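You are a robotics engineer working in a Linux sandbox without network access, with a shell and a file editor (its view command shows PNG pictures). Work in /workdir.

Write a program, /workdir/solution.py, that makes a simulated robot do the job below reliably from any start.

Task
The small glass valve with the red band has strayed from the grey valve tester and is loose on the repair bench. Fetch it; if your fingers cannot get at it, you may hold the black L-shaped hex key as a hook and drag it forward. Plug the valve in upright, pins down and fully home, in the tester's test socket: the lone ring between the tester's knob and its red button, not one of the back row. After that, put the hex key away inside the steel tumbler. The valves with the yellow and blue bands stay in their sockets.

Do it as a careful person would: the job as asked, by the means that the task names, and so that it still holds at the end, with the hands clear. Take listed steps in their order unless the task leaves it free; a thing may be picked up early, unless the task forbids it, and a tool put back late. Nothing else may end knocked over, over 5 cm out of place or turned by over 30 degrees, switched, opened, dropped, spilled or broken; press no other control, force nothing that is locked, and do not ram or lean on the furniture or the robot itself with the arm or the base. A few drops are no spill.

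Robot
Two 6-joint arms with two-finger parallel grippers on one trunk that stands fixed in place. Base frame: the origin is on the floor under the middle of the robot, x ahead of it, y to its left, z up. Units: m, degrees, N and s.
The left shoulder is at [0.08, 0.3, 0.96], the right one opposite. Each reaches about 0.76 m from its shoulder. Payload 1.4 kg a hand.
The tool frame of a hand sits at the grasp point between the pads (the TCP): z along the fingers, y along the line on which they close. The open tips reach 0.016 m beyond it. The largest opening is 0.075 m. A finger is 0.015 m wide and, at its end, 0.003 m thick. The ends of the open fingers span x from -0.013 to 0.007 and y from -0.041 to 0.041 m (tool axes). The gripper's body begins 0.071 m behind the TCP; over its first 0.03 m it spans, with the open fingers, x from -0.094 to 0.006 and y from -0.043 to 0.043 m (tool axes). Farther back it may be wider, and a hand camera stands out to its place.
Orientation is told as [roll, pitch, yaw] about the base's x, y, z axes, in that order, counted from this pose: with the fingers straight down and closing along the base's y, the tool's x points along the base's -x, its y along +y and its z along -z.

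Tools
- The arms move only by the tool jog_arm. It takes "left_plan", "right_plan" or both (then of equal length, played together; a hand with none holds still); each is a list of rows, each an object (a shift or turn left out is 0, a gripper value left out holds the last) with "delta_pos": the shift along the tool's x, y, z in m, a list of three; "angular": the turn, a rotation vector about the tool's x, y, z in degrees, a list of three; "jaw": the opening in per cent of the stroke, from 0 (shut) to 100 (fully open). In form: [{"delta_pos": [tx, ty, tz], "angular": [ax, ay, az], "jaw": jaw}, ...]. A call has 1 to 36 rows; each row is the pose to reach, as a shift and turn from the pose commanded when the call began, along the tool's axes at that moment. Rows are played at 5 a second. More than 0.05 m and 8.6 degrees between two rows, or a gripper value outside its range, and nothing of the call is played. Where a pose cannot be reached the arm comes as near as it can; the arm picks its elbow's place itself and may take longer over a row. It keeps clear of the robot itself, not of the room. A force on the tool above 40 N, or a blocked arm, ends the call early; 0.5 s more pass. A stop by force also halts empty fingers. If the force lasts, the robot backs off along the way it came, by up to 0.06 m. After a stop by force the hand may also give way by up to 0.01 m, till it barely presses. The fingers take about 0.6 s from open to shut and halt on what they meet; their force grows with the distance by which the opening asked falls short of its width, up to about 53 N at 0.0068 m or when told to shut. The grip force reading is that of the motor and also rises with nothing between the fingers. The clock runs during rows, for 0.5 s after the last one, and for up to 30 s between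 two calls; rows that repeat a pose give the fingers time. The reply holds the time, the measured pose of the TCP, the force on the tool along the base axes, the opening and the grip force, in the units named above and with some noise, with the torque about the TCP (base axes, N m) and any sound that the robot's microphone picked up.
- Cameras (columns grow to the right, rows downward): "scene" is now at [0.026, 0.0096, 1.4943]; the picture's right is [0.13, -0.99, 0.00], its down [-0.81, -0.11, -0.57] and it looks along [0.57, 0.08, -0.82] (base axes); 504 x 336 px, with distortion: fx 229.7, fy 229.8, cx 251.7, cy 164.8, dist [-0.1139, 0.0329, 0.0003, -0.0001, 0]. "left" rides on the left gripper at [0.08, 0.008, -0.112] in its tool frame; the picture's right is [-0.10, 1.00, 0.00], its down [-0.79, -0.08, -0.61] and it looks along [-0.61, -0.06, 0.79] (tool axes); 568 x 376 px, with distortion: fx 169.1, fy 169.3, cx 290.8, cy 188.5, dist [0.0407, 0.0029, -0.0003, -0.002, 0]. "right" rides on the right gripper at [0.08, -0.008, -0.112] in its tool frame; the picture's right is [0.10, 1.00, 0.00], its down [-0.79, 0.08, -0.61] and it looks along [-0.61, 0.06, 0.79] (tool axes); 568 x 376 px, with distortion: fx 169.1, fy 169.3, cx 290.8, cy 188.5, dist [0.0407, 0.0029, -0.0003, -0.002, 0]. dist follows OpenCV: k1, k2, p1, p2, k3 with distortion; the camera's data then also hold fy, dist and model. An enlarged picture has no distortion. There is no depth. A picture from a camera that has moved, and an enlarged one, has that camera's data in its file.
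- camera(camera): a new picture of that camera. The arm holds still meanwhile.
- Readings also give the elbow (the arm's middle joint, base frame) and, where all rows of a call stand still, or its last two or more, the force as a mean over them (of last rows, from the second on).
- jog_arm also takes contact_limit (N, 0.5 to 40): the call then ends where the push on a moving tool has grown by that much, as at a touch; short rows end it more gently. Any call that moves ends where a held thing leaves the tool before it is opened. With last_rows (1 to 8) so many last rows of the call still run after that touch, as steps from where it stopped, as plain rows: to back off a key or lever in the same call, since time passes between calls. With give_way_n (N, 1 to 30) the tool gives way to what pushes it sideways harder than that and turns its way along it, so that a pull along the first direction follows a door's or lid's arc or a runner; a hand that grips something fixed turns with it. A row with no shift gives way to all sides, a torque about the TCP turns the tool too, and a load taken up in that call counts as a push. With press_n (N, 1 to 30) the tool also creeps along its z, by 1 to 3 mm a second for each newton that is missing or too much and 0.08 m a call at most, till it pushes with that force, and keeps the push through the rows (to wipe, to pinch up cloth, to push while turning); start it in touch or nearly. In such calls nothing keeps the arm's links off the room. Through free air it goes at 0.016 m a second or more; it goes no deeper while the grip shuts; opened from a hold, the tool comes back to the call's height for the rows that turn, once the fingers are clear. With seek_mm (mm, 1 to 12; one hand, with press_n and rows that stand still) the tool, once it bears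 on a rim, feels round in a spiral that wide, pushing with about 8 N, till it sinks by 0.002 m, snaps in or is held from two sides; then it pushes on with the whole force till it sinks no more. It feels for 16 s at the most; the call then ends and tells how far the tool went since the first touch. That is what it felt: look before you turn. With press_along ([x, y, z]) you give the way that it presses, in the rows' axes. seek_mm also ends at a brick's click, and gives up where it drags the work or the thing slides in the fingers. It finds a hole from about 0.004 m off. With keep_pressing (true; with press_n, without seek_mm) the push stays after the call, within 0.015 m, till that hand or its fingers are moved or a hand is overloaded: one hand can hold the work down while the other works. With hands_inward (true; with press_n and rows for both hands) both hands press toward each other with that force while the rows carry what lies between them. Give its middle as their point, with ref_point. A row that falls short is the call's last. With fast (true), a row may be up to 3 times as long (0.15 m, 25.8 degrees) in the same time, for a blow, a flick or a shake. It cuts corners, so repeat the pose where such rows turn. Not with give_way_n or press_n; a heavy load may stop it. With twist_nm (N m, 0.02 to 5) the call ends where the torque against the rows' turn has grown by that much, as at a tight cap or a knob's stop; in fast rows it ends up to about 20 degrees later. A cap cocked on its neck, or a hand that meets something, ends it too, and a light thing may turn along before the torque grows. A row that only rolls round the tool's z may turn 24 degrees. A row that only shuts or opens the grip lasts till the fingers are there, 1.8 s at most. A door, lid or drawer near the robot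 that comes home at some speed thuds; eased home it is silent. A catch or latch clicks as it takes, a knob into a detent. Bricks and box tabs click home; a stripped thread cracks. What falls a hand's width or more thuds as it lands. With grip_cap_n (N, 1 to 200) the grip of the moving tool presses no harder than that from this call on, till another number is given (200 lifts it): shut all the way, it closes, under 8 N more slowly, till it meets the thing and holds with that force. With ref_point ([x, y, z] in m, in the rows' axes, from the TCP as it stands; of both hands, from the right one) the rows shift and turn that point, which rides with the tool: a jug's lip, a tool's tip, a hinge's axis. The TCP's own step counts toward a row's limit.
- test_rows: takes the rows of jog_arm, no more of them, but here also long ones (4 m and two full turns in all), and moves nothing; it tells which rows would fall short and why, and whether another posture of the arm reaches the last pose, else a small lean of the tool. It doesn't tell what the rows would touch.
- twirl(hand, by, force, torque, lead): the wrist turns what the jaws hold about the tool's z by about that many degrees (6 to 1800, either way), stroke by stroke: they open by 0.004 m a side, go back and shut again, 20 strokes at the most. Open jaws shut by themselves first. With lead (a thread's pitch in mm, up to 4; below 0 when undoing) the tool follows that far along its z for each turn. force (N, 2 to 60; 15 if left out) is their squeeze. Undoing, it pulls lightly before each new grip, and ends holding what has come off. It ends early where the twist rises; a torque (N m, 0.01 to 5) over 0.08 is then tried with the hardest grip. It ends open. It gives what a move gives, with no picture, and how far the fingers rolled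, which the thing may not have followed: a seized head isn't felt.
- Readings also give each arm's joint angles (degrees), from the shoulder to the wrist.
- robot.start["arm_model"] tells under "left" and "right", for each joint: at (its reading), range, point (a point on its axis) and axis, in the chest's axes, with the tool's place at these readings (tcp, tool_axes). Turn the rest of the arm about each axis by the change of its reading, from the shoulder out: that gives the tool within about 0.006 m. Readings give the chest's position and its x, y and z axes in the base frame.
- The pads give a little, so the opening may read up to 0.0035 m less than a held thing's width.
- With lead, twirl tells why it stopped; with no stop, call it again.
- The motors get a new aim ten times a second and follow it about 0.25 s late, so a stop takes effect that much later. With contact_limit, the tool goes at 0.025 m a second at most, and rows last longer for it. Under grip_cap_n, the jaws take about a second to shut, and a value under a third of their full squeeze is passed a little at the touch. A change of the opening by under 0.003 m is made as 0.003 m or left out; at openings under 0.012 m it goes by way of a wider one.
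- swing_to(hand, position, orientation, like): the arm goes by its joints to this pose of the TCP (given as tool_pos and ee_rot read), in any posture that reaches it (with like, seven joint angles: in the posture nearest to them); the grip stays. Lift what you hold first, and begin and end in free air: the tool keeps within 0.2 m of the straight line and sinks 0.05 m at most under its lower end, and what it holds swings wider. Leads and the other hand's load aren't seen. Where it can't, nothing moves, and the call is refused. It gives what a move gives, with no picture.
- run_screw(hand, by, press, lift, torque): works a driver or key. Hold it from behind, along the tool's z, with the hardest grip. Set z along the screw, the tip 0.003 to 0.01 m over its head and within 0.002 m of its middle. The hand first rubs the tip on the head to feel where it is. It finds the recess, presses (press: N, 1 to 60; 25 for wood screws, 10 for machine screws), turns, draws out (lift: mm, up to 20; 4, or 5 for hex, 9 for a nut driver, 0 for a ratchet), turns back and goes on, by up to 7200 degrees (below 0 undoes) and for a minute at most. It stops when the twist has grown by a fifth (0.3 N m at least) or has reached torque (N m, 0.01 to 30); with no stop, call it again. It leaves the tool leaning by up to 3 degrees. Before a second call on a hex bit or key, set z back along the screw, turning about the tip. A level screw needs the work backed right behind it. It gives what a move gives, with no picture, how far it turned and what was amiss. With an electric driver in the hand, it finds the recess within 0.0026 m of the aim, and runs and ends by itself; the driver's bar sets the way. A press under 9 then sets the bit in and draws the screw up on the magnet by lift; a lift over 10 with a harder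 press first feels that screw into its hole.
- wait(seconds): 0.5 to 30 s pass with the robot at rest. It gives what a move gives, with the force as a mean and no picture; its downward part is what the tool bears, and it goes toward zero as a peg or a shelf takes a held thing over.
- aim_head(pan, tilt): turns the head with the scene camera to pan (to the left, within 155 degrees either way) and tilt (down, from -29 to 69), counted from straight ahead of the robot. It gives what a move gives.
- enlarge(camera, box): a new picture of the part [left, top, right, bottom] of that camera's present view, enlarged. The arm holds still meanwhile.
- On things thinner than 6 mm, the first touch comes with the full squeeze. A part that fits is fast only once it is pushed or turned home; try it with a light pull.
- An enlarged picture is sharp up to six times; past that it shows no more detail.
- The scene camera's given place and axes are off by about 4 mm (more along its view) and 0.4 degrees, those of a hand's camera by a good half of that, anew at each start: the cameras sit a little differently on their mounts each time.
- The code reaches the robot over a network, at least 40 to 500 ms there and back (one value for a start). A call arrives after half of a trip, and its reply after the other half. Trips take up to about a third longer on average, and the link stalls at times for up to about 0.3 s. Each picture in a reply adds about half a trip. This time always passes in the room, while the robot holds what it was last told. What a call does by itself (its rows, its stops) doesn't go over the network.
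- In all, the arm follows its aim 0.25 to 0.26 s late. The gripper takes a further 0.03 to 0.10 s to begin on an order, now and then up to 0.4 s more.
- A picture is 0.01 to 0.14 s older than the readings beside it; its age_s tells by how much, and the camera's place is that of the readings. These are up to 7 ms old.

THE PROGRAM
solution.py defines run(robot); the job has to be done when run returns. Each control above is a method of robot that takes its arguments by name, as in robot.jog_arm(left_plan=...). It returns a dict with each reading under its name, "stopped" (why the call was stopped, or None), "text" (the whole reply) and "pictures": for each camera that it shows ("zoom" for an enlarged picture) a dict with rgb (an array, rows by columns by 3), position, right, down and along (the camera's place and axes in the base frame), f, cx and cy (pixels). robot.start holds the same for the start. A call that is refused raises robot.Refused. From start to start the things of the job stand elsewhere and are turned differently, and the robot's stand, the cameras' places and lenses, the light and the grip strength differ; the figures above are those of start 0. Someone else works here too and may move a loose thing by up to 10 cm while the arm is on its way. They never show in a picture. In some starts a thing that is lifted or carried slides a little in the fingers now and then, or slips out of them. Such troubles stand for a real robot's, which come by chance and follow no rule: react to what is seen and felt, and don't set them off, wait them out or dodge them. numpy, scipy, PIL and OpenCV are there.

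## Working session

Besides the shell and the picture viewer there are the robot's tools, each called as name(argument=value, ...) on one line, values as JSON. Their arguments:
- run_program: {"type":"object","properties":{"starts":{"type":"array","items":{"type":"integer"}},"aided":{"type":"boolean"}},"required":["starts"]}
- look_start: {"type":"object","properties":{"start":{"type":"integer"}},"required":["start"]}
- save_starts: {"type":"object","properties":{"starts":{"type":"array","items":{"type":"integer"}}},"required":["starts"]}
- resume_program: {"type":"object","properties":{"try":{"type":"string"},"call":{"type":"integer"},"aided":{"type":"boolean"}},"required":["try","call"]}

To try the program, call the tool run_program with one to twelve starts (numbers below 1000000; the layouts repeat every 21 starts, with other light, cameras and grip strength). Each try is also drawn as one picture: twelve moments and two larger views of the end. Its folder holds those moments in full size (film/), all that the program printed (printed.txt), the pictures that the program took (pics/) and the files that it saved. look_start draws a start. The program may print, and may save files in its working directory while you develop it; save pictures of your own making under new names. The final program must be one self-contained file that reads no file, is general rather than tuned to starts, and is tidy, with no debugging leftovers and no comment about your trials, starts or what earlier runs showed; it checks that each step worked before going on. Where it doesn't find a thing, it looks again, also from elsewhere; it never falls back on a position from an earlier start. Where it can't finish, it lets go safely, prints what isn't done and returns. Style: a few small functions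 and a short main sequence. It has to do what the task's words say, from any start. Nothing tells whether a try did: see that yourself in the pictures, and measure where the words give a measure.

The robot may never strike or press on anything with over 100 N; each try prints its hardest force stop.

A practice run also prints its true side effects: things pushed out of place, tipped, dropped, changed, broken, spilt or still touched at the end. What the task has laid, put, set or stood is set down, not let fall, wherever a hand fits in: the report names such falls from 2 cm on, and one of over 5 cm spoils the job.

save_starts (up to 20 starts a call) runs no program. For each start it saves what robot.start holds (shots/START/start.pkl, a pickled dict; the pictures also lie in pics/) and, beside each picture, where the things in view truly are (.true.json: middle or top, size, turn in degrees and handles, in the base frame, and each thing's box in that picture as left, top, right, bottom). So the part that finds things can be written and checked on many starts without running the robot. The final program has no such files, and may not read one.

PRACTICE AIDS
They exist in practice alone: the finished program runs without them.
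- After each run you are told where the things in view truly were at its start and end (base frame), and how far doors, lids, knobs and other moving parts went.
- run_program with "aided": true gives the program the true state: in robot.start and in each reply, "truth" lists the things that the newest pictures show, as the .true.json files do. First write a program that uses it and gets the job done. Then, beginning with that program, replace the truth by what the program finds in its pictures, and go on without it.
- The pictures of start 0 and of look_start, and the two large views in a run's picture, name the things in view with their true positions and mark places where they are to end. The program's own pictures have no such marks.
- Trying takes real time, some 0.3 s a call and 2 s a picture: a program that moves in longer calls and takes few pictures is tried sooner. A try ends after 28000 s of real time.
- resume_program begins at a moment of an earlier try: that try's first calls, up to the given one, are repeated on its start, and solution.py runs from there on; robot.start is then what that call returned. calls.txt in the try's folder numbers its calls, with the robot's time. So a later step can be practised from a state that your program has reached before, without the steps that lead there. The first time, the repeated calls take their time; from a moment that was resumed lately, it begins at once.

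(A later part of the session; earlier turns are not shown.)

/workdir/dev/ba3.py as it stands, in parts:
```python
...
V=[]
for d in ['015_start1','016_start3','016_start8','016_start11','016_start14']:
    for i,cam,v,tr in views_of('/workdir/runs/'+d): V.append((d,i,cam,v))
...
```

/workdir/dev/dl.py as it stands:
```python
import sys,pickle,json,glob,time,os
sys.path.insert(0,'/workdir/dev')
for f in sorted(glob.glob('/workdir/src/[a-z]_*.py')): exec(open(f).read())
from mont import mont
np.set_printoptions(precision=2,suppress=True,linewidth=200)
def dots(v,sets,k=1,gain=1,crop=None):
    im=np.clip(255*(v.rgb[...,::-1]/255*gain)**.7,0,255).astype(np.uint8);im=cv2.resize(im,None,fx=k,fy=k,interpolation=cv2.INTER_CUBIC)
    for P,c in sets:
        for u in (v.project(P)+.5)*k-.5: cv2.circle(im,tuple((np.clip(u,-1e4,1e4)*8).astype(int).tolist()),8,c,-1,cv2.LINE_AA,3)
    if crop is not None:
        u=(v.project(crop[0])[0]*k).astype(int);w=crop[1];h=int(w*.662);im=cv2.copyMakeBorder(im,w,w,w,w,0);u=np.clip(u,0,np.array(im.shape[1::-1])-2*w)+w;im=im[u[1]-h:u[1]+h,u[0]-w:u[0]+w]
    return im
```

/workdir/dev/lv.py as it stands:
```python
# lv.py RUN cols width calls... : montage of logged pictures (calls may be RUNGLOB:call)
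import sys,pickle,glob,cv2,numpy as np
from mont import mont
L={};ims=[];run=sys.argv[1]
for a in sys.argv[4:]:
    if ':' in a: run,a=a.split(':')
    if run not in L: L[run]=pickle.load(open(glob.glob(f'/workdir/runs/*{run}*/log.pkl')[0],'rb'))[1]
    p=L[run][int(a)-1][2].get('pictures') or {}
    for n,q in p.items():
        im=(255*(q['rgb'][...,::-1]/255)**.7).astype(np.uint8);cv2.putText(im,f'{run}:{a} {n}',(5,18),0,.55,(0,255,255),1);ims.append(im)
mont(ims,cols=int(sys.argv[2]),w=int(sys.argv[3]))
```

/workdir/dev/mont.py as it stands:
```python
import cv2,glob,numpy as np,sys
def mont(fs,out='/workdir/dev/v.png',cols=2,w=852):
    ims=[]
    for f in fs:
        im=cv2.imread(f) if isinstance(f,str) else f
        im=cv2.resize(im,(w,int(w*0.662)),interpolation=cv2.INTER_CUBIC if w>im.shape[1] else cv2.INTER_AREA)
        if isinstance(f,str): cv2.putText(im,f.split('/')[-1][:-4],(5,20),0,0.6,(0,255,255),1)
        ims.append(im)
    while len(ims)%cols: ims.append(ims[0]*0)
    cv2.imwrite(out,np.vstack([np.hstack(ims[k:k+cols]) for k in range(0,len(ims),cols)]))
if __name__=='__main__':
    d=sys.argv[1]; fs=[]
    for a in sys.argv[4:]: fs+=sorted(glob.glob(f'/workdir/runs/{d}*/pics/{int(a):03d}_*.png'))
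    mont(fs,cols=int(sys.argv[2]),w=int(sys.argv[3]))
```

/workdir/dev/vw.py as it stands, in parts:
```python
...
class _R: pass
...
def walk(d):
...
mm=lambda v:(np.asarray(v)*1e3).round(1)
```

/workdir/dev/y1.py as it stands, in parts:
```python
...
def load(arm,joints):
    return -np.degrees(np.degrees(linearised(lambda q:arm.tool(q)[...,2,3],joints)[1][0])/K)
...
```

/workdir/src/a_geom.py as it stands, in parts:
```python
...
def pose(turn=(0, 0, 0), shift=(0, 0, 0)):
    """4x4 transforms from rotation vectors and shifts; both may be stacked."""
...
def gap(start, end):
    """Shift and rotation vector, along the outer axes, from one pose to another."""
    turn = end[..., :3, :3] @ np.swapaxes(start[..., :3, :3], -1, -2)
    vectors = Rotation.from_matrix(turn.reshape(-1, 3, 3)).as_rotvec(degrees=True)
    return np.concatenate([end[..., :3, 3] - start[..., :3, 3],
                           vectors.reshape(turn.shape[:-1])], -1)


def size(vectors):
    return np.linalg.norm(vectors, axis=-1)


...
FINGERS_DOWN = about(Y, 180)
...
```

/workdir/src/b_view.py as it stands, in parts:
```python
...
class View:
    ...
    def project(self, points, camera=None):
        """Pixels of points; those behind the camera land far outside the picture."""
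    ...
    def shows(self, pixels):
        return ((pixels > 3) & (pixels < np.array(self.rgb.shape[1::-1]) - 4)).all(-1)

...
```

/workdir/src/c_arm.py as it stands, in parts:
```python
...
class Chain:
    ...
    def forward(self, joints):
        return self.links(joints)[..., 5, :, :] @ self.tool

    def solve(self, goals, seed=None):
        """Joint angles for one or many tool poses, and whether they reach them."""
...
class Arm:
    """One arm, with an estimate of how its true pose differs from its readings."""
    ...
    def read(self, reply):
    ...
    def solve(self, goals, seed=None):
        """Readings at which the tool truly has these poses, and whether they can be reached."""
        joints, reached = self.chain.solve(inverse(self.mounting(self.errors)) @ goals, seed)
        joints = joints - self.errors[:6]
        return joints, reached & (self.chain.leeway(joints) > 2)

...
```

resume_program(try="016_start14", call=43, aided=true)

```text
start 14: the program ran to its end; ended at 208 s after 95 calls; force stops 0; side effects: valve red is still touched; picture: runs/018_start14/film.png
truly, at the start (base frame, m): banded valve middle [0.7, 0.32, 0.853], turned 0.0 degrees; valve tester test socket middle [0.626, 0.06, 0.892], turned -90.0 degrees; hex key middle [0.559, 0.404, 0.822], turned 84.0 degrees; steel tumbler middle [0.53, -0.083, 0.864], turned -124.0 degrees; heater voltage knob middle [0.626, 0.155, 0.899], turned to 0.0 degrees (shut 0.0, open 120.0); valve tester power switch middle [0.626, -0.14, 0.896], turned to -7.0 degrees (shut -7.0, open 7.0); shorts test button middle [0.621, -0.085, 0.894], slid to -0.0 (shut 0.0, open 0.003); pickup bobbin middle [0.716, -0.34, 0.895], turned to 0.0 degrees (shut 0.0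, open 360.0); crimping lever middle [0.599, -0.55, 1.007], turned to -50.0 degrees (shut -50.0, open 3.0); emission test button middle [0.621, -0.03, 0.894], slid to -0.0 (shut 0.0, open 0.003); small parts drawer middle [0.636, 0.5, 0.716], slid to 0.0 (shut 0.0, open 0.3); banded valve middle [0.741, 0.13, 0.918], turned -90.0 degrees; waxing sponge middle [0.536, -0.67, 0.836]; banded valve middle [0.741, 0.08, 0.918], turned -90.0 degrees; string drawer middle [0.636, 0.0, 0.716], slid to 0.0 (shut 0.0, open 0.3); soldering iron middle [0.781, 0.53, 0.863], turned -90.0 degrees
truly, at the end (base frame, m): banded valve middle [0.624, 0.062, 0.928], turned -31.0 degrees; valve tester test socket middle [0.626, 0.06, 0.892], turned -90.0 degrees; steel tumbler middle [0.53, -0.083, 0.864], turned -124.0 degrees; heater voltage knob middle [0.626, 0.155, 0.899], turned to 0.0 degrees (shut 0.0, open 120.0); emission test button middle [0.621, -0.03, 0.894], slid to -0.0 (shut 0.0, open 0.003); banded valve middle [0.741, 0.08, 0.918], turned -90.0 degrees; banded valve middle [0.741, 0.13, 0.918], turned -90.0 degrees; emission meter needle middle [0.724, -0.027, 0.894], turned to -0.0 degrees (shut 0.0, open 80.0); shorts test button middle [0.621, -0.085, 0.894], slid to -0.0 (shut 0.0, open 0.003); valve tester power switch middle [0.626, -0.14, 0.896], turned to -7.0 degrees (shut -7.0, open 7.0); string drawer middle [0.636, 0.0, 0.716], slid to 0.0 (shut 0.0, open 0.3); supply voltage knob middle [0.897, 0.11, 0.944], turned to 0.0 degrees (shut 0.0, open 210.0); crimping lever middle [0.599, -0.55, 1.007], turned to -50.0 degrees (shut -50.0, open 3.0); supply power switch middle [0.9, 0.185, 0.952], turned to -7.0 degrees (shut -7.0, open 7.0); pickup winder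 crank middle [0.548, -0.37, 0.895], turned to 0.0 degrees (shut 0.0, open 360.0); dummy load switch middle [0.9, -0.135, 0.952], turned to -7.0 degrees (shut -7.0, open 7.0)
truly, parts that move: heater voltage knob turns from 0 (shut) to 120 (open) degrees: 0 at the start, 0 to 0 on the way, 0 at the end; valve tester power switch turns from -7 (shut) to 7 (open) degrees: -7 at the start, -7 to -7 on the way, -7 at the end; shorts test button slides from 0 (shut) to 3 (open) mm: -0 at the start, -0 to -0 on the way, -0 at the end; pickup bobbin turns from 0 (shut) to 360 (open) degrees: 0 at the start, 0 to 0 on the way, 0 at the end; crimping lever turns from -50 (shut) to 3 (open) degrees: -50 at the start, -50 to -50 on the way, -50 at the end; emission test button slides from 0 (shut) to 3 (open) mm: -0 at the start, -0 to -0 on the way, -0 at the end; small parts drawer slides from 0 (shut) to 300 (open) mm: 0 at the start, 0 to 0 on the way, 0 at the end; string drawer slides from 0 (shut) to 300 (open) mm: 0 at the start, 0 to 0 on the way, 0 at the end
t [ 0.1 -0.1] true [1. 0. 0.] 3 F [-2.7, 0.2, -1.2] None 
== -0.002 0 hover foot [-3.5 -0.3  9.6] tilt [ 0.5 -0.2] true [-3.  0.  9.] 3 F None None 
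low foot [-1.4 -0.5 -0. ] tilt [ 0. -0.] true [-2. -1.  0.] 2 F [4.5, -2.1, 0.8] None 
[ 0.    0.42  0.28  0.78 -0.03 -0.  ]
f3 foot [-2.7  0.4 -5.4] tilt [ 0.5 -0.4] true [-2.  2. -5.] 3 F [-2.6, 0.9, -1.0] None 
f6 foot [-2.5  1.8 -6. ] tilt [ 0.6 -0.5] true [-2.  2. -5.] 3 F [-1.8, 0.7, 5.2] None 
f9 foot [-3.   2.2 -7.2] tilt [ 0.8 -0.6] true [-2.  2. -5.] 3 F [-0.5, 0.9, 6.9] None 
the left arm stopped: stopped in row 4 (left hand): the arm was blocked; the commanded pose is now the measured one
eased foot [ 2.2  0.  -1.9] tilt [-0.4  0. ] true [ 1.  0. -3.] 3 F [0.2, 0.7, -1.0] None 
pull6 foot [ 2.8 -0.8 -0.4] tilt [-0.8  0.1] true [ 1.  0. -3.] 3 F [-6.1, 2.3, -6.6] None 
pull10 foot [ 3.7 -0.2  1. ] tilt [-0.9  0.2] true [ 1.  0. -3.] 3 F [-8.8, 2.7, -10.7] None 
pull14 foot [ 43.4 -16.8 103.2] tilt [-16.    6.5] true [ 33. -14. 100.] 15 F [0.8, -0.2, -2.0] None pop
== 0 0.002 hover foot [-1.8  2.   8.2] tilt [ 0.4 -0.1] true [-2.  2.  7.] 3 F None None 
low foot [-0.8  2.1  2.9] tilt [0.3 0. ] true [-1.  1.  3.] 3 F [1.1, -0.5, 0.9] None 
[ 0.    0.42  0.28  0.78 -0.03 -0.  ]
f3 foot [-1.7  3.1 -5.2] tilt [ 0.8 -0.3] true [-1.  3. -5.] 4 F [-4.3, 1.3, 0.2] None 
f6 foot [-1.9  2.8 -5.7] tilt [ 0.8 -0.4] true [-1.  3. -5.] 3 F [-4.0, 1.9, 4.6] None 
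f9 foot [-2.6  3.  -6.8] tilt [ 1.1 -0.5] true [-1.  3. -5.] 4 F [-0.4, 0.1, 7.7] None 
the left arm stopped: stopped in row 4 (left hand): the arm was blocked; the commanded pose is now the measured one
eased foot [ 3.  -0.2 -0.8] tilt [-0.4  0.3] true [ 2.  0. -2.] 4 F [-2.3, 0.9, -0.4] None 
== 0.0035 0 hover foot [ 2.4 -0.  10.3] tilt [ 0.5 -0.1] true [ 2.  0. 10.] 5 F None None 
low foot [ 3.2 -0.4  3.3] tilt [0.2 0.1] true [ 3. -1.  3.] 5 F [3.3, -1.5, 3.1] None 
[ 0.    0.42  0.28  0.78 -0.03 -0.  ]
f3 foot [ 2.4 -0.8  0.6] tilt [ 0.3 -0. ] true [ 3. -1.  2.] 5 F [-0.5, 0.1, 3.6] None 
f6 foot [ 2.6 -0.6  0.4] tilt [ 0.4 -0. ] true [ 3. -1.  1.] 5 F [1.1, -1.1, 6.3] None 
f9 foot [ 2.  -0.5 -1.3] tilt [ 0.5 -0.2] true [ 3. -1.  1.] 5 F [-3.2, 0.4, 7.1] None 
f12 foot [ 0.5 -0.2 -4.1] tilt [ 1.  -0.3] true [ 3. -1. -1.] 5 F [2.7, -1.1, 12.0] None 
the left arm stopped: stopped in row 4 (left hand): the arm was blocked; the commanded pose is now the measured one
eased foot [ 3.3 -1.3  0.6] tilt [0.3 0.1] true [ 3. -1. -1.] 5 F [-1.9, 1.1, -0.9] None
```

```bash
cd /workdir && cut -c1-150 runs/018_start14/printed.txt | head -32; python3 - <<'EOF'
import pickle
st,log,_=pickle.load(open('runs/018_start14/log.pkl','rb'))
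for i,(n,k,r) in enumerate(log):
    if r.get('stopped') or r.get('heard'): print(i+1,r['text'][:420].replace('\n',' | '))
EOF
```

```text
start [-2. -1. 42.] 1
== 0 0 hover foot [-1.   1.   7.8] tilt [ 0.7 -0.1] true [-1.  1.  7.] 1 F None None 
low foot [ 1.7 -0.7  2.5] tilt [0.  0.1] true [ 1. -1.  2.] 2 F [7.1, -2.4, 3.0] None 
[ 0.    0.42  0.28  0.78 -0.03 -0.  ]
f3 foot [ 1.2 -0.2  0.9] tilt [0.  0.1] true [1. 0. 2.] 2 F [-2.4, 0.5, 2.8] None 
f6 foot [ 0.4 -0.6  0.9] tilt [ 0.2 -0.1] true [ 1. -1.  2.] 2 F [1.7, -0.1, 5.2] None 
f9 foot [ 0.2 -0.5 -1.5] tilt [ 0.2 -0. ] true [1. 0. 1.] 2 F [-1.0, 0.3, 8.0] None 
the left arm stopped: stopped in row 4 (left hand): the arm was blocked; the commanded pose is now the measured one
eased foot [ 2.  -0.1  1.5] tilt [-0.2 -0.2] true [ 1. -1.  0.] 2 F [-3.7, 1.7, 0.1] None 
== 0.002 0 hover foot [-0.2 -0.1  7.4] tilt [ 0.8 -0.3] true [0. 0. 7.] 3 F None None 
low foot [ 1.7 -0.1  2.4] tilt [ 0.3 -0.2] true [ 1. -1.  3.] 3 F [4.5, -2.0, 3.2] None 
[ 0.    0.42  0.28  0.78 -0.03 -0.  ]
f3 foot [ 0.9 -0.2  0.3] tilt [ 0.4 -0.2] true [1. 0. 2.] 2 F [3.3, -1.4, 4.5] None 
f6 foot [1.  0.  0.4] tilt [ 0.4 -0.2] true [1. 0. 1.] 2 F [3.3, -0.7, 7.5] None 
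f9 foot [ 0.3 -0.1 -1.1] tilt [ 0.4 -0.2] true [1. 0. 1.] 2 F [2.9, -1.9, 9.7] None 
f12 foot [-0.8  0.5 -4.3] tilt [ 1.  -0.4] true [ 1.  0. -1.] 3 F [1.6, -1.1, 11.5] None 
the left arm stopped: stopped in row 4 (left hand): the arm was blocked; the commanded pose is now the measured one
eased foot [ 1.3 -1.1  1.4] tilt [ 0.1 -0.1] true [1. 0. 0.] 3 F [-2.7, 0.2, -1.2] None 
== -0.002 0 hover foot [-3.5 -0.3  9.6] tilt [ 0.5 -0.2] true [-3.  0.  9.] 3 F None None 
low foot [-1.4 -0.5 -0. ] tilt [ 0. -0.] true [-2. -1.  0.] 2 F [4.5, -2.1, 0.8] None 
[ 0.    0.42  0.28  0.78 -0.03 -0.  ]
f3 foot [-2.7  0.4 -5.4] tilt [ 0.5 -0.4] true [-2.  2. -5.] 3 F [-2.6, 0.9, -1.0] None 
f6 foot [-2.5  1.8 -6. ] tilt [ 0.6 -0.5] true [-2.  2. -5.] 3 F [-1.8, 0.7, 5.2] None 
f9 foot [-3.   2.2 -7.2] tilt [ 0.8 -0.6] true [-2.  2. -5.] 3 F [-0.5, 0.9, 6.9] None 
the left arm stopped: stopped in row 4 (left hand): the arm was blocked; the commanded pose is now the measured one
eased foot [ 2.2  0.  -1.9] tilt [-0.4  0. ] true [ 1.  0. -3.] 3 F [0.2, 0.7, -1.0] None 
pull6 foot [ 2.8 -0.8 -0.4] tilt [-0.8  0.1] true [ 1.  0. -3.] 3 F [-6.1, 2.3, -6.6] None 
pull10 foot [ 3.7 -0.2  1. ] tilt [-0.9  0.2] true [ 1.  0. -3.] 3 F [-8.8, 2.7, -10.7] None 
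pull14 foot [ 43.4 -16.8 103.2] tilt [-16.    6.5] true [ 33. -14. 100.] 15 F [0.8, -0.2, -2.0] None pop
== 0 0.002 hover foot [-1.8  2.   8.2] tilt [ 0.4 -0.1] true [-2.  2.  7.] 3 F None None 
low foot [-0.8  2.1  2.9] tilt [0.3 0. ] true [-1.  1.  3.] 3 F [1.1, -0.5, 0.9] None 
[ 0.    0.42  0.28  0.78 -0.03 -0.  ]
15 t: 107.2 | left_tool_pos: [0.6273, 0.0604, 0.926] | left_ee_rot: [-5.4, -45.1, -13.5] | left_ft_force: [-0.3, -0.1, 1.3] | left_wrist_torque: [0.08, -0.03, 0.02] | left_gripper_width: 0.0197 | left_grip_force: 54.5 | left_joint angles: [22.7, 50.3, 0.0, 54.1, 30.2, 91.1, 6.5] | left_elbow: [0.266, 0.2139, 1.129] | right_tool_pos: [0.3177, -0.4889, 1.0893] | right_ee_rot: [-0.3, -59.5, -35.6] | right_ft_force: [0.5, 0.5, 0.0] | right_wrist_t
33 t: 130.1 | left_tool_pos: [0.6276, 0.0609, 0.9256] | left_ee_rot: [-5.5, -44.9, -13.5] | left_ft_force: [-1.2, 0.2, 2.6] | left_wrist_torque: [0.07, -0.02, 0.05] | left_gripper_width: 0.0197 | left_grip_force: 54.9 | left_joint angles: [22.6, 50.6, 0.0, 53.4, 30.8, 91.0, 6.5] | left_elbow: [0.2671, 0.2141, 1.127] | right_tool_pos: [0.3178, -0.4888, 1.0893] | right_ee_rot: [-0.3, -59.5, -35.6] | right_ft_force: [0.5, 0.4, 0.3] | right_wrist_
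51 t: 152.5 | left_tool_pos: [0.6271, 0.0605, 0.9236] | left_ee_rot: [-5.3, -45.4, -13.4] | left_ft_force: [0.9, -1.4, 0.6] | left_wrist_torque: [0.02, 0.07, 0.0] | left_gripper_width: 0.0196 | left_grip_force: 55.4 | left_joint angles: [22.8, 49.9, 0.0, 55.6, 28.9, 91.4, 6.6] | left_elbow: [0.2649, 0.2139, 1.1301] | right_tool_pos: [0.3177, -0.4888, 1.0892] | right_ee_rot: [-0.3, -59.5, -35.6] | right_ft_force: [0.5, -0.3, -0.2] | right_wrist
58 t: 159.9 | left_tool_pos: [0.659, 0.0493, 1.0287] | left_ee_rot: [-11.2, -62.4, -8.1] | left_ft_force: [0.8, -0.2, -2.0] | left_wrist_torque: [0.1, 0.17, 0.01] | left_gripper_width: 0.0196 | left_grip_force: 54.8 | left_joint angles: [22.7, 44.4, 0.0, 52.9, 19.8, 91.8, 6.7] | left_elbow: [0.249, 0.221, 1.1489] | right_tool_pos: [0.3177, -0.4888, 1.0892] | right_ee_rot: [-0.3, -59.5, -35.6] | right_ft_force: [-0.2, 0.0, -0.1] | right_wrist_t
72 t: 179.9 | left_tool_pos: [0.628, 0.0612, 0.9247] | left_ee_rot: [-5.8, -45.4, -13.4] | left_ft_force: [1.0, -0.3, 0.7] | left_wrist_torque: [-0.03, -0.01, 0.02] | left_gripper_width: 0.0196 | left_grip_force: 55.5 | left_joint angles: [22.6, 50.0, 0.0, 55.0, 29.2, 90.8, 6.5] | left_elbow: [0.2651, 0.215, 1.1301] | right_tool_pos: [0.3177, -0.4888, 1.0892] | right_ee_rot: [-0.3, -59.5, -35.6] | right_ft_force: [0.1, 0.9, 0.5] | right_wrist_
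90 t: 203.2 | left_tool_pos: [0.629, 0.0605, 0.9257] | left_ee_rot: [-5.6, -44.8, -13.5] | left_ft_force: [-0.6, -0.1, 1.9] | left_wrist_torque: [0.05, 0.01, 0.04] | left_gripper_width: 0.0195 | left_grip_force: 55.7 | left_joint angles: [22.6, 51.3, 0.0, 52.2, 31.5, 90.7, 6.4] | left_elbow: [0.269, 0.2131, 1.125] | right_tool_pos: [0.3178, -0.4887, 1.0891] | right_ee_rot: [-0.3, -59.5, -35.6] | right_ft_force: [-0.2, -0.1, -0.3] | right_wrist
```

```bash
cd /workdir && cat > dev/t11.py <<'EOF'
exec(open('/workdir/dev/vw.py').read())
st,log,_=pickle.load(open('/workdir/runs/018_start14/log.pkl','rb'));r=_R();r.start=st;a=Arm(r,'left');cmd=None
for i,(n,k,rep) in enumerate(log):
    if n=='swing_to':
        turn=Rotation.from_euler('xyz',k['orientation'],degrees=True).as_rotvec(degrees=True);cmd=pose(turn,k['position'])@FINGERS_DOWN;a.read(rep)
    if n=='jog_arm':
        row=k['left_plan'][-1];cmd=cmd@pose(row['angular'],row['delta_pos'])
        if not rep['stopped']: a.read(rep)
        d=gap(a.chain.forward(a.joints),cmd)
        if size(d[:3])>.05: print(i+1,mm(d[:3]),round(size(d[:3]),3),round(size(d[3:]),1),(a.chain.solve(cmd,a.joints)[0]-a.joints).round(1),rep['left_ft_force'],rep['left_wrist_torque'],bool(rep['stopped']),rep['t'])
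for d in('011_start1','012_start1','013_start1'):
  st,log,_=pickle.load(open(f'/workdir/runs/{d}/log.pkl','rb'))
  for i,(n,k,rep) in enumerate(log):
    if 'press_n' in k or rep.get('heard'): print(d,i+1,{x:k[x] for x in k if 'plan' not in x and x!='press_along'},rep['left_ft_force'],rep['left_wrist_torque'],rep['left_ee_rot'],rep.get('heard'),(rep['stopped'] or '')[:60],rep['text'][-200:] if i<8 and 0 else '')
EOF
python3 dev/t11.py; cat runs/012_start1/printed.txt | cut -c1-170 | head -20
```

```text
13 [-25.3  10.1 -47.5] 0.055 9.0 [ 0.   2.4  2.   4.6 -0.1  0.1] [1.7, -0.1, 5.2] [0.05, -0.05, -0.02] False 103.2
14 [-39.   15.4 -66.6] 0.079 13.5 [-0.   3.8  2.2  7.6 -0.4 -0.2] [-1.0, 0.3, 8.0] [0.05, -0.03, 0.03] False 104.9
15 [-53.8  21.2 -86.7] 0.104 18.0 [-0.   5.   3.   9.9 -0.5 -0.2] [-0.3, -0.1, 1.3] [0.08, -0.03, 0.02] True 107.2
30 [-24.1   9.4 -47. ] 0.054 8.7 [ 0.   2.5  1.9  4.3 -0.1  0.1] [3.3, -0.7, 7.5] [0.08, 0.04, 0.02] False 124.4
31 [-37.2  14.9 -67.1] 0.078 13.2 [-0.   3.9  2.1  7.2 -0.2  0.2] [2.9, -1.9, 9.7] [0.09, -0.01, -0.01] False 126.2
32 [-51.2  20.3 -84.1] 0.101 17.0 [ 0.   4.8  3.3  9.  -0.3  0.1] [1.6, -1.1, 11.5] [0.02, -0.01, 0.01] False 127.8
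33 [ -66.8   26.4 -102.9] 0.125 21.5 [ 0.   6.1  4.1 11.3 -0.4  0.1] [-1.2, 0.2, 2.6] [0.07, -0.02, 0.05] True 130.1
50 [-37.6  14.2 -61.1] 0.073 12.8 [-0.   3.5  1.9  7.4 -0.5  0.1] [-0.5, 0.9, 6.9] [0.03, -0.07, -0.03] False 150.3
51 [-52.4  20.1 -81.2] 0.099 17.2 [ 0.   4.7  2.7  9.8 -0.6  0.1] [0.9, -1.4, 0.6] [0.02, 0.07, 0.0] True 152.5
56 [19.3 -7.2 49.4] 0.053 8.5 [-0.  -2.3 -1.8 -4.4  0.2 -0. ] [-6.1, 2.3, -6.6] [-0.05, -0.06, 0.06] False 157.3
57 [ 28.9 -11.6  84.5] 0.09 14.2 [ 0.  -3.9 -2.9 -7.5  0.2 -0. ] [-8.8, 2.7, -10.7] [-0.04, -0.12, 0.04] False 158.6
71 [-36.8  14.1 -61.5] 0.073 12.5 [ 0.   3.4  2.2  6.9 -0.3  0. ] [-0.4, 0.1, 7.7] [0.1, -0.04, 0.06] False 177.7
72 [-51.6  19.9 -81.6] 0.099 17.0 [ 0.   4.7  3.   9.2 -0.4  0. ] [1.0, -0.3, 0.7] [-0.03, -0.01, 0.02] True 179.9
87 [-23.8  10.  -47.7] 0.054 8.9 [0.  2.7 1.6 4.6 0.1 0.2] [1.1, -1.1, 6.3] [0.04, 0.09, 0.01] False 197.4
88 [-37.1  15.4 -67.6] 0.079 13.1 [-0.   3.9  2.4  6.9 -0.1  0.1] [-3.2, 0.4, 7.1] [0.05, 0.0, 0.01] False 199.1
89 [-50.7  21.1 -85. ] 0.101 17.1 [-0.1  4.9  3.2  9.  -0.2  0.1] [2.7, -1.1, 12.0] [0.04, 0.03, 0.0] False 200.9
90 [ -66.3   27.2 -103.9] 0.126 21.6 [-0.   6.2  4.  11.3 -0.3  0.1] [-0.6, -0.1, 1.9] [0.05, 0.01, 0.04] True 203.2
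011_start1 68 {} [-7.8, 3.7, 15.3] [0.09, 0.2, 0.06] [-1.9, -42.5, -22.9] snap  
012_start1 4 {'press_n': 6} [1.5, -0.8, 4.9] [0.1, 0.1, -0.02] [-1.5, -44.5, -23.2] None  
012_start1 6 {'press_n': 25} [-9.0, 3.5, 21.3] [0.43, 0.78, 0.01] [-1.4, -46.3, -23.2] snap  
013_start1 5 {'press_n': 6} [5.6, -2.0, 6.7] [0.1, 0.15, 0.01] [-1.8, -44.2, -23.1] None  
013_start1 12 {'press_n': 6} [7.0, -2.3, 7.7] [0.05, 0.28, -0.02] [-1.5, -44.9, -23.2] None  
013_start1 19 {'press_n': 6} [5.3, -3.6, 5.6] [0.06, 0.17, -0.01] [-1.5, -44.8, -23.1] snap  
013_start1 26 {'press_n': 20, 'seek_mm': 4} [-6.4, 2.2, 11.4] [0.21, 0.54, 0.1] [-0.9, -44.5, -23.3] None  
013_start1 29 {'press_n': 22} [-8.6, 4.1, -10.7] [-0.15, -0.29, -0.01] [-0.8, -42.9, -23.2] None  
013_start1 33 {} [-1.5, 1.0, -0.7] [-0.02, -0.01, -0.01] [-1.6, -44.0, -23.2] pop  
013_start1 35 {'press_n': 20, 'seek_mm': 4} [-10.2, 4.3, 8.4] [0.01, -0.01, -0.02] [-2.1, -42.8, -23.0] snap  
013_start1 38 {'press_n': 22} [-7.8, 3.2, -12.0] [-0.19, -0.29, -0.03] [-2.1, -41.4, -23.0] None  
013_start1 44 {'press_n': 20, 'seek_mm': 4} [-10.1, 4.5, 7.4] [0.12, 0.07, 0.06] [-0.9, -45.3, -22.5] None  
013_start1 47 {'press_n': 22} [-9.6, 4.0, -4.0] [-0.01, -0.14, -0.02] [-0.7, -44.7, -22.5] pop  
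013_start1 53 {'press_n': 20, 'seek_mm': 5} [-10.3, 3.8, 7.9] [0.0, 0.0, 0.03] [-1.9, -42.6, -23.1] snap  
013_start1 56 {'press_n': 22} [1.9, -0.7, -9.3] [-0.15, -0.26, -0.01] [-1.9, -41.4, -23.0] None  
52.7 0.02
h foot [-0.98 -0.33  8.35] ax [ 0.03 -0.18] lag [-0.13 -0.28 -0.09 -0.12 -0.19  0.01] F [10.8 -4.4  3.1] [0.04, 0.07, -0.02] None None [([0.625, 0.062, 0.933], 0)]
press foot [ 0.75 -1.89 -5.06] ax [-0.68  0.22] lag [-0.19  0.48 -4.91  4.74 -0.12 -0.03] F [ 1.5 -0.8  4.9] [0.1, 0.1, -0.02] None None [([0.626, 0.06, 0.921], 0)]
 
press foot [  1.73  -3.24 -13.16] ax [-2.36  0.87] lag [ -0.33   2.48 -11.27  10.9   -0.32  -0.14] F [-9.   3.5 21.3] [0.43, 0.78, 0.01] None snap [([0.625, 0.06, 0.918],

heard: snap 
swing foot [ 0.16 -2.24 -7.91] ax [-2.36  0.87] lag [ 0.04  0.67 -0.   -0.67  0.03  0.03] F [-3.5  0.8  0.2] [0.09, 0.14, -0.02] None None [([0.625, 0.06, 0.918], 1)]
(1, 4) foot [  0.2   -2.41 -10.18] ax [-2.07  0.76] lag [-0.    3.53  0.48 -0.31  0.07  0.07] F [-9.   4.4  5.5] [0.05, 0.09, 0.03] None None 
(2, 4) foot [ 0.31 -1.55 -8.61] ax [-3.14  1.32] lag [0.12 1.16 1.3  2.44 0.19 0.08] F [ 4.7 -1.5  4.7] [0.1, 0.12, 0.03] None None 
(3, 4) foot [-0.1  -2.14 -7.29] ax [-2.26  0.84] lag [ 0.02 -0.03  0.25  3.68  0.09  0.08] F [ 5.6 -1.8  0.8] [-0.04, 0.01, -0.03] None None 
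(3, -4) foot [ 1.19 -2.09 -6.66] ax [-2.63  1.  ] lag [ 0.07  0.14 -0.12 -3.72  0.05  0.04] F [ 2.2 -0.6  2.3] [0.08, 0.2, 0.01] None None 
(3, 8) foot [-0.93 -2.37 -7.32] ax [-1.81  0.64] lag [-0.04 -0.49  1.31  6.57  0.04  0.04] F [ 7.4 -2.9 -0.6] [-0.1, -0.15, -0.05] None None 
(3, -8) foot [ 1.65 -2.48 -6.47] ax [-2.7   0.85] lag [-0.03 -0.04  0.24 -7.9  -0.22 -0.02] F [-2.2  1.5  1.7] [0.15, 0.29, 0.03] None None 
(4, 5) foot [ 1.47  1.33 -7.04] ax [-3.24 -0.87] lag [-0.52  0.2  -0.25  0.15  2.2  -0.29] F [-0.7  0.  -0.3] [-0.08, 0.06, -0.1] None None 
(4, -5) foot [-0.58 -4.9  -6.95] ax [-1.92  2.53] lag [ 0.49  0.24 -0.38  0.43 -2.66  0.13] F [1.2 1.3 1.5] [0.09, -0.06, 0.09] None None 
(0, 2) foot [-0.95 -5.42 -6.78] ax [-3.05 -0.41] lag [ 1.07  0.06  0.09 -0.04 -1.8   0.19] F [2.1 2.2 0.7] [-0.03, 0.04, -0.05] None None 
(0, -2) foot [ 1.74  1.49 -7.41] ax [-2.14  1.64] lag [-1.29  0.16 -0.24  0.19  0.97 -0.13] F [-0.7 -2.2  0.2] [0.09, 0.02, 0.0] None None 
end foot [ 0.65 -1.89 -6.86] ax [-2.28  1.56] lag [ 0.31  0.18 -0.2   0.23  0.77 -0.13] F [ 5.6 -1.7  0.3] [0.0, 0.1, 0.07] None None [([0.625, 0.061, 0.918], 1)]
```

```bash
cd /workdir && grep -n "enlarge" runs/018_start14/calls.txt | head -8 | tr '\n' ' '; python3 dev/lv.py 018_start14 3 600 5 7 12 18 22 24
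```

```text
6:6 12.4 s enlarge 8:8 14.3 s enlarge 9:9 15.0 s enlarge 10:10 15.6 s enlarge 12:12 16.9 s enlarge 13:13 17.4 s enlarge 28:28 55.3 s enlarge 40:40 85.0 s enlarge 
```

View /workdir/dev/v.png

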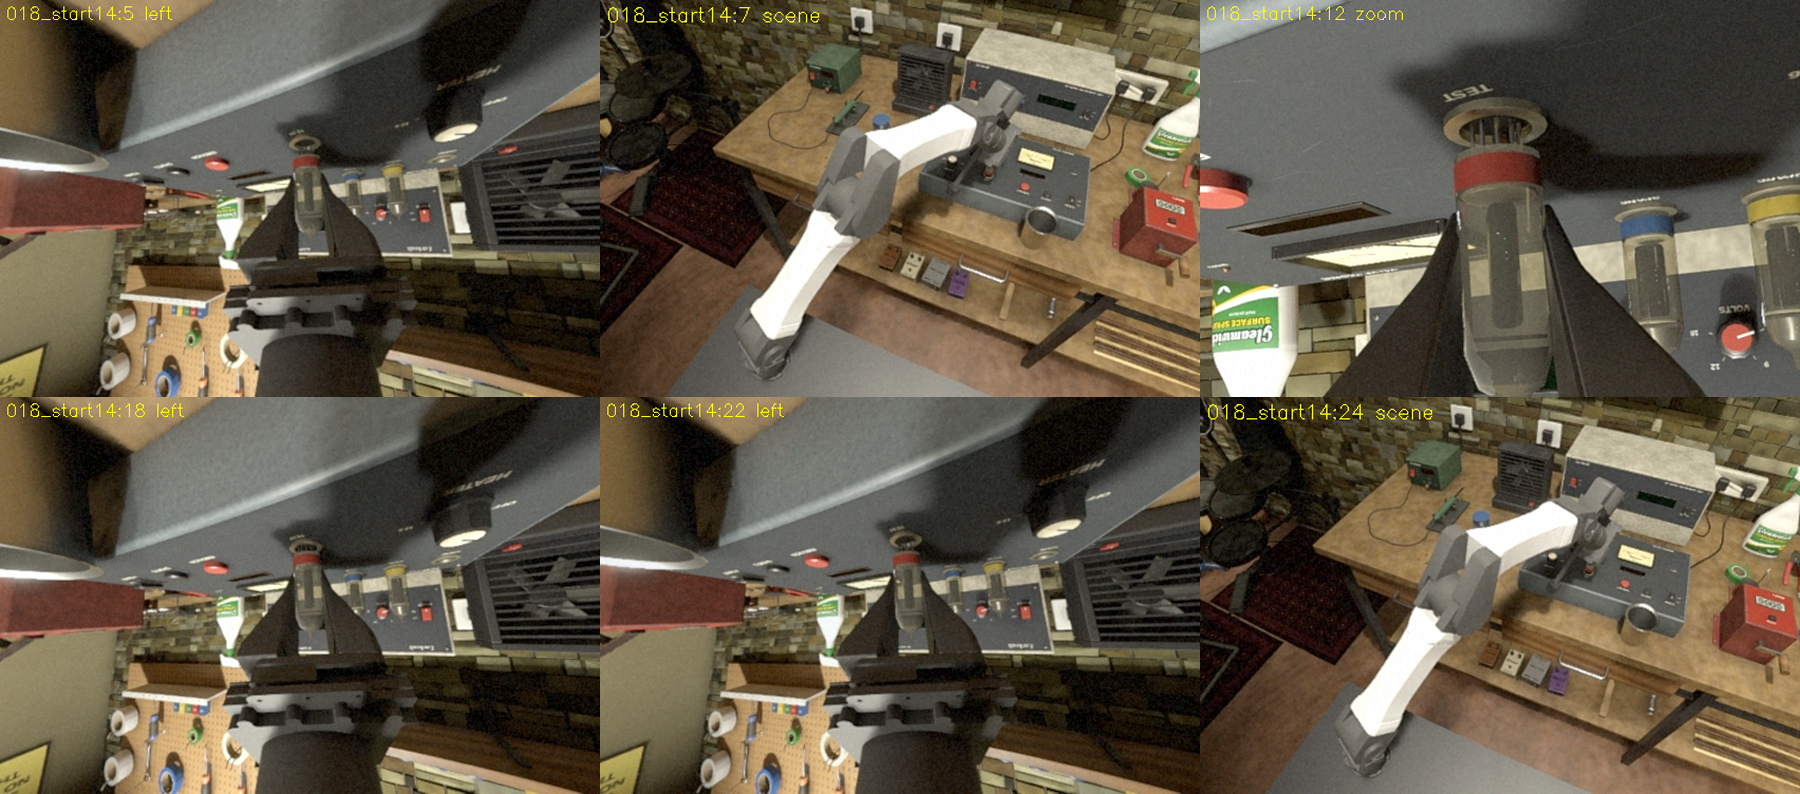

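```bash
cd /workdir && python3 dev/lv.py 018_start14 3 600 8 25 016_start3:42 016_start8:42 016_start11:76 016_start11:74; grep -n enlarge runs/016_start11/calls.txt | tr '\n' ' '
```

```text
6:6 12.1 s enlarge 8:8 13.6 s enlarge 9:9 14.0 s enlarge 10:10 14.5 s enlarge 12:12 15.3 s enlarge 13:13 15.7 s enlarge 28:28 48.3 s enlarge 46:46 92.0 s enlarge 47:47 92.4 s enlarge 62:62 129.5 s enlarge 74:74 155.3 s enlarge 76:76 156.1 s enlarge 91:91 194.6 s enlarge 92:92 194.9 s enlarge 95:95 202.4 s enlarge 106:106 226.0 s enlarge 108:108 226.7 s enlarge 117:117 259.7 s enlarge 119:119 260.5 s enlarge 128:128 293.3 s enlarge 130:130 294.1 s enlarge 138:138 326.1 s enlarge 140:140 326.9 s enlarge 148:148 351.6 s enlarge 151:151 358.4 s enlarge 152:152 359.3 s enlarge 155:155 369.7 s enlarge 158:158 375.3 s enlarge 174:174 413.1 s enlarge 175:175 414.0 s enlarge 178:178 424.6 s enlarge 181:181 430.2 s enlarge 201:201 472.6 s enlarge 202:202 473.5 s enlarge 205:205 484.3 s enlarge 208:208 489.9 s enlarge 224:224 527.4 s enlarge 225:225 528.3 s enlarge 228:228 539.1 s enlarge 231:231 544.7 s enlarge 
```

View /workdir/dev/v.png

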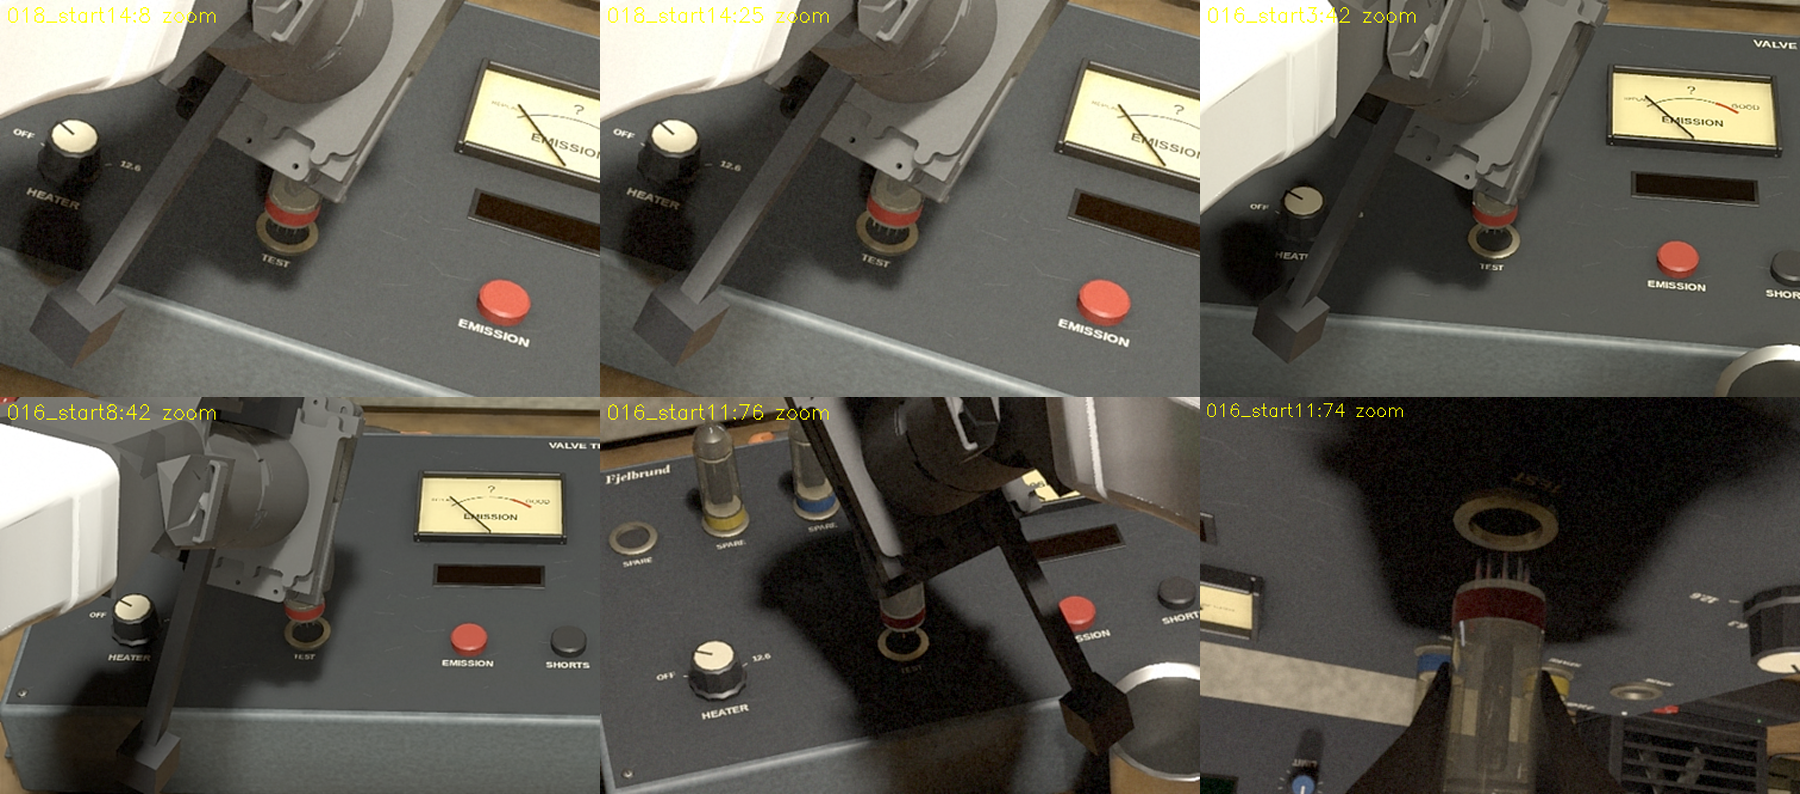

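```bash
cd /workdir && cat > dev/t11.py <<'EOF'
exec(open('/workdir/dev/vw.py').read())
ims=[]
for d in ['015_start1','016_start3','016_start8','016_start11','016_start14','016_start4']:
    n={}
    for i,tag,v,tr,a in walk(d):
        if 'valve' not in tr: continue
        c=tr['valve'][0]
        if c[2]<-.03 and '*' in tag and v.shows(v.project(c))[0] and n.get(tag,0)<(1 if tag=='scene*' and 0 else 2):
            if tag=='scene*' and i<8: continue
            n[tag]=n.get(tag,0)+1
            k=300/(.07*v.lens[0,0]/size(c-v.eye))
            im=dots(v,[],k=k,crop=(c[None],300));cv2.putText(im,f'{d[4:]}:{i} {tag} f{v.lens[0,0]:.0f}',(5,20),0,.7,(0,255,255),2);ims.append(im)
mont(ims,cols=4,w=450)
EOF
python3 dev/t11.py
```

```text
(no output)
```

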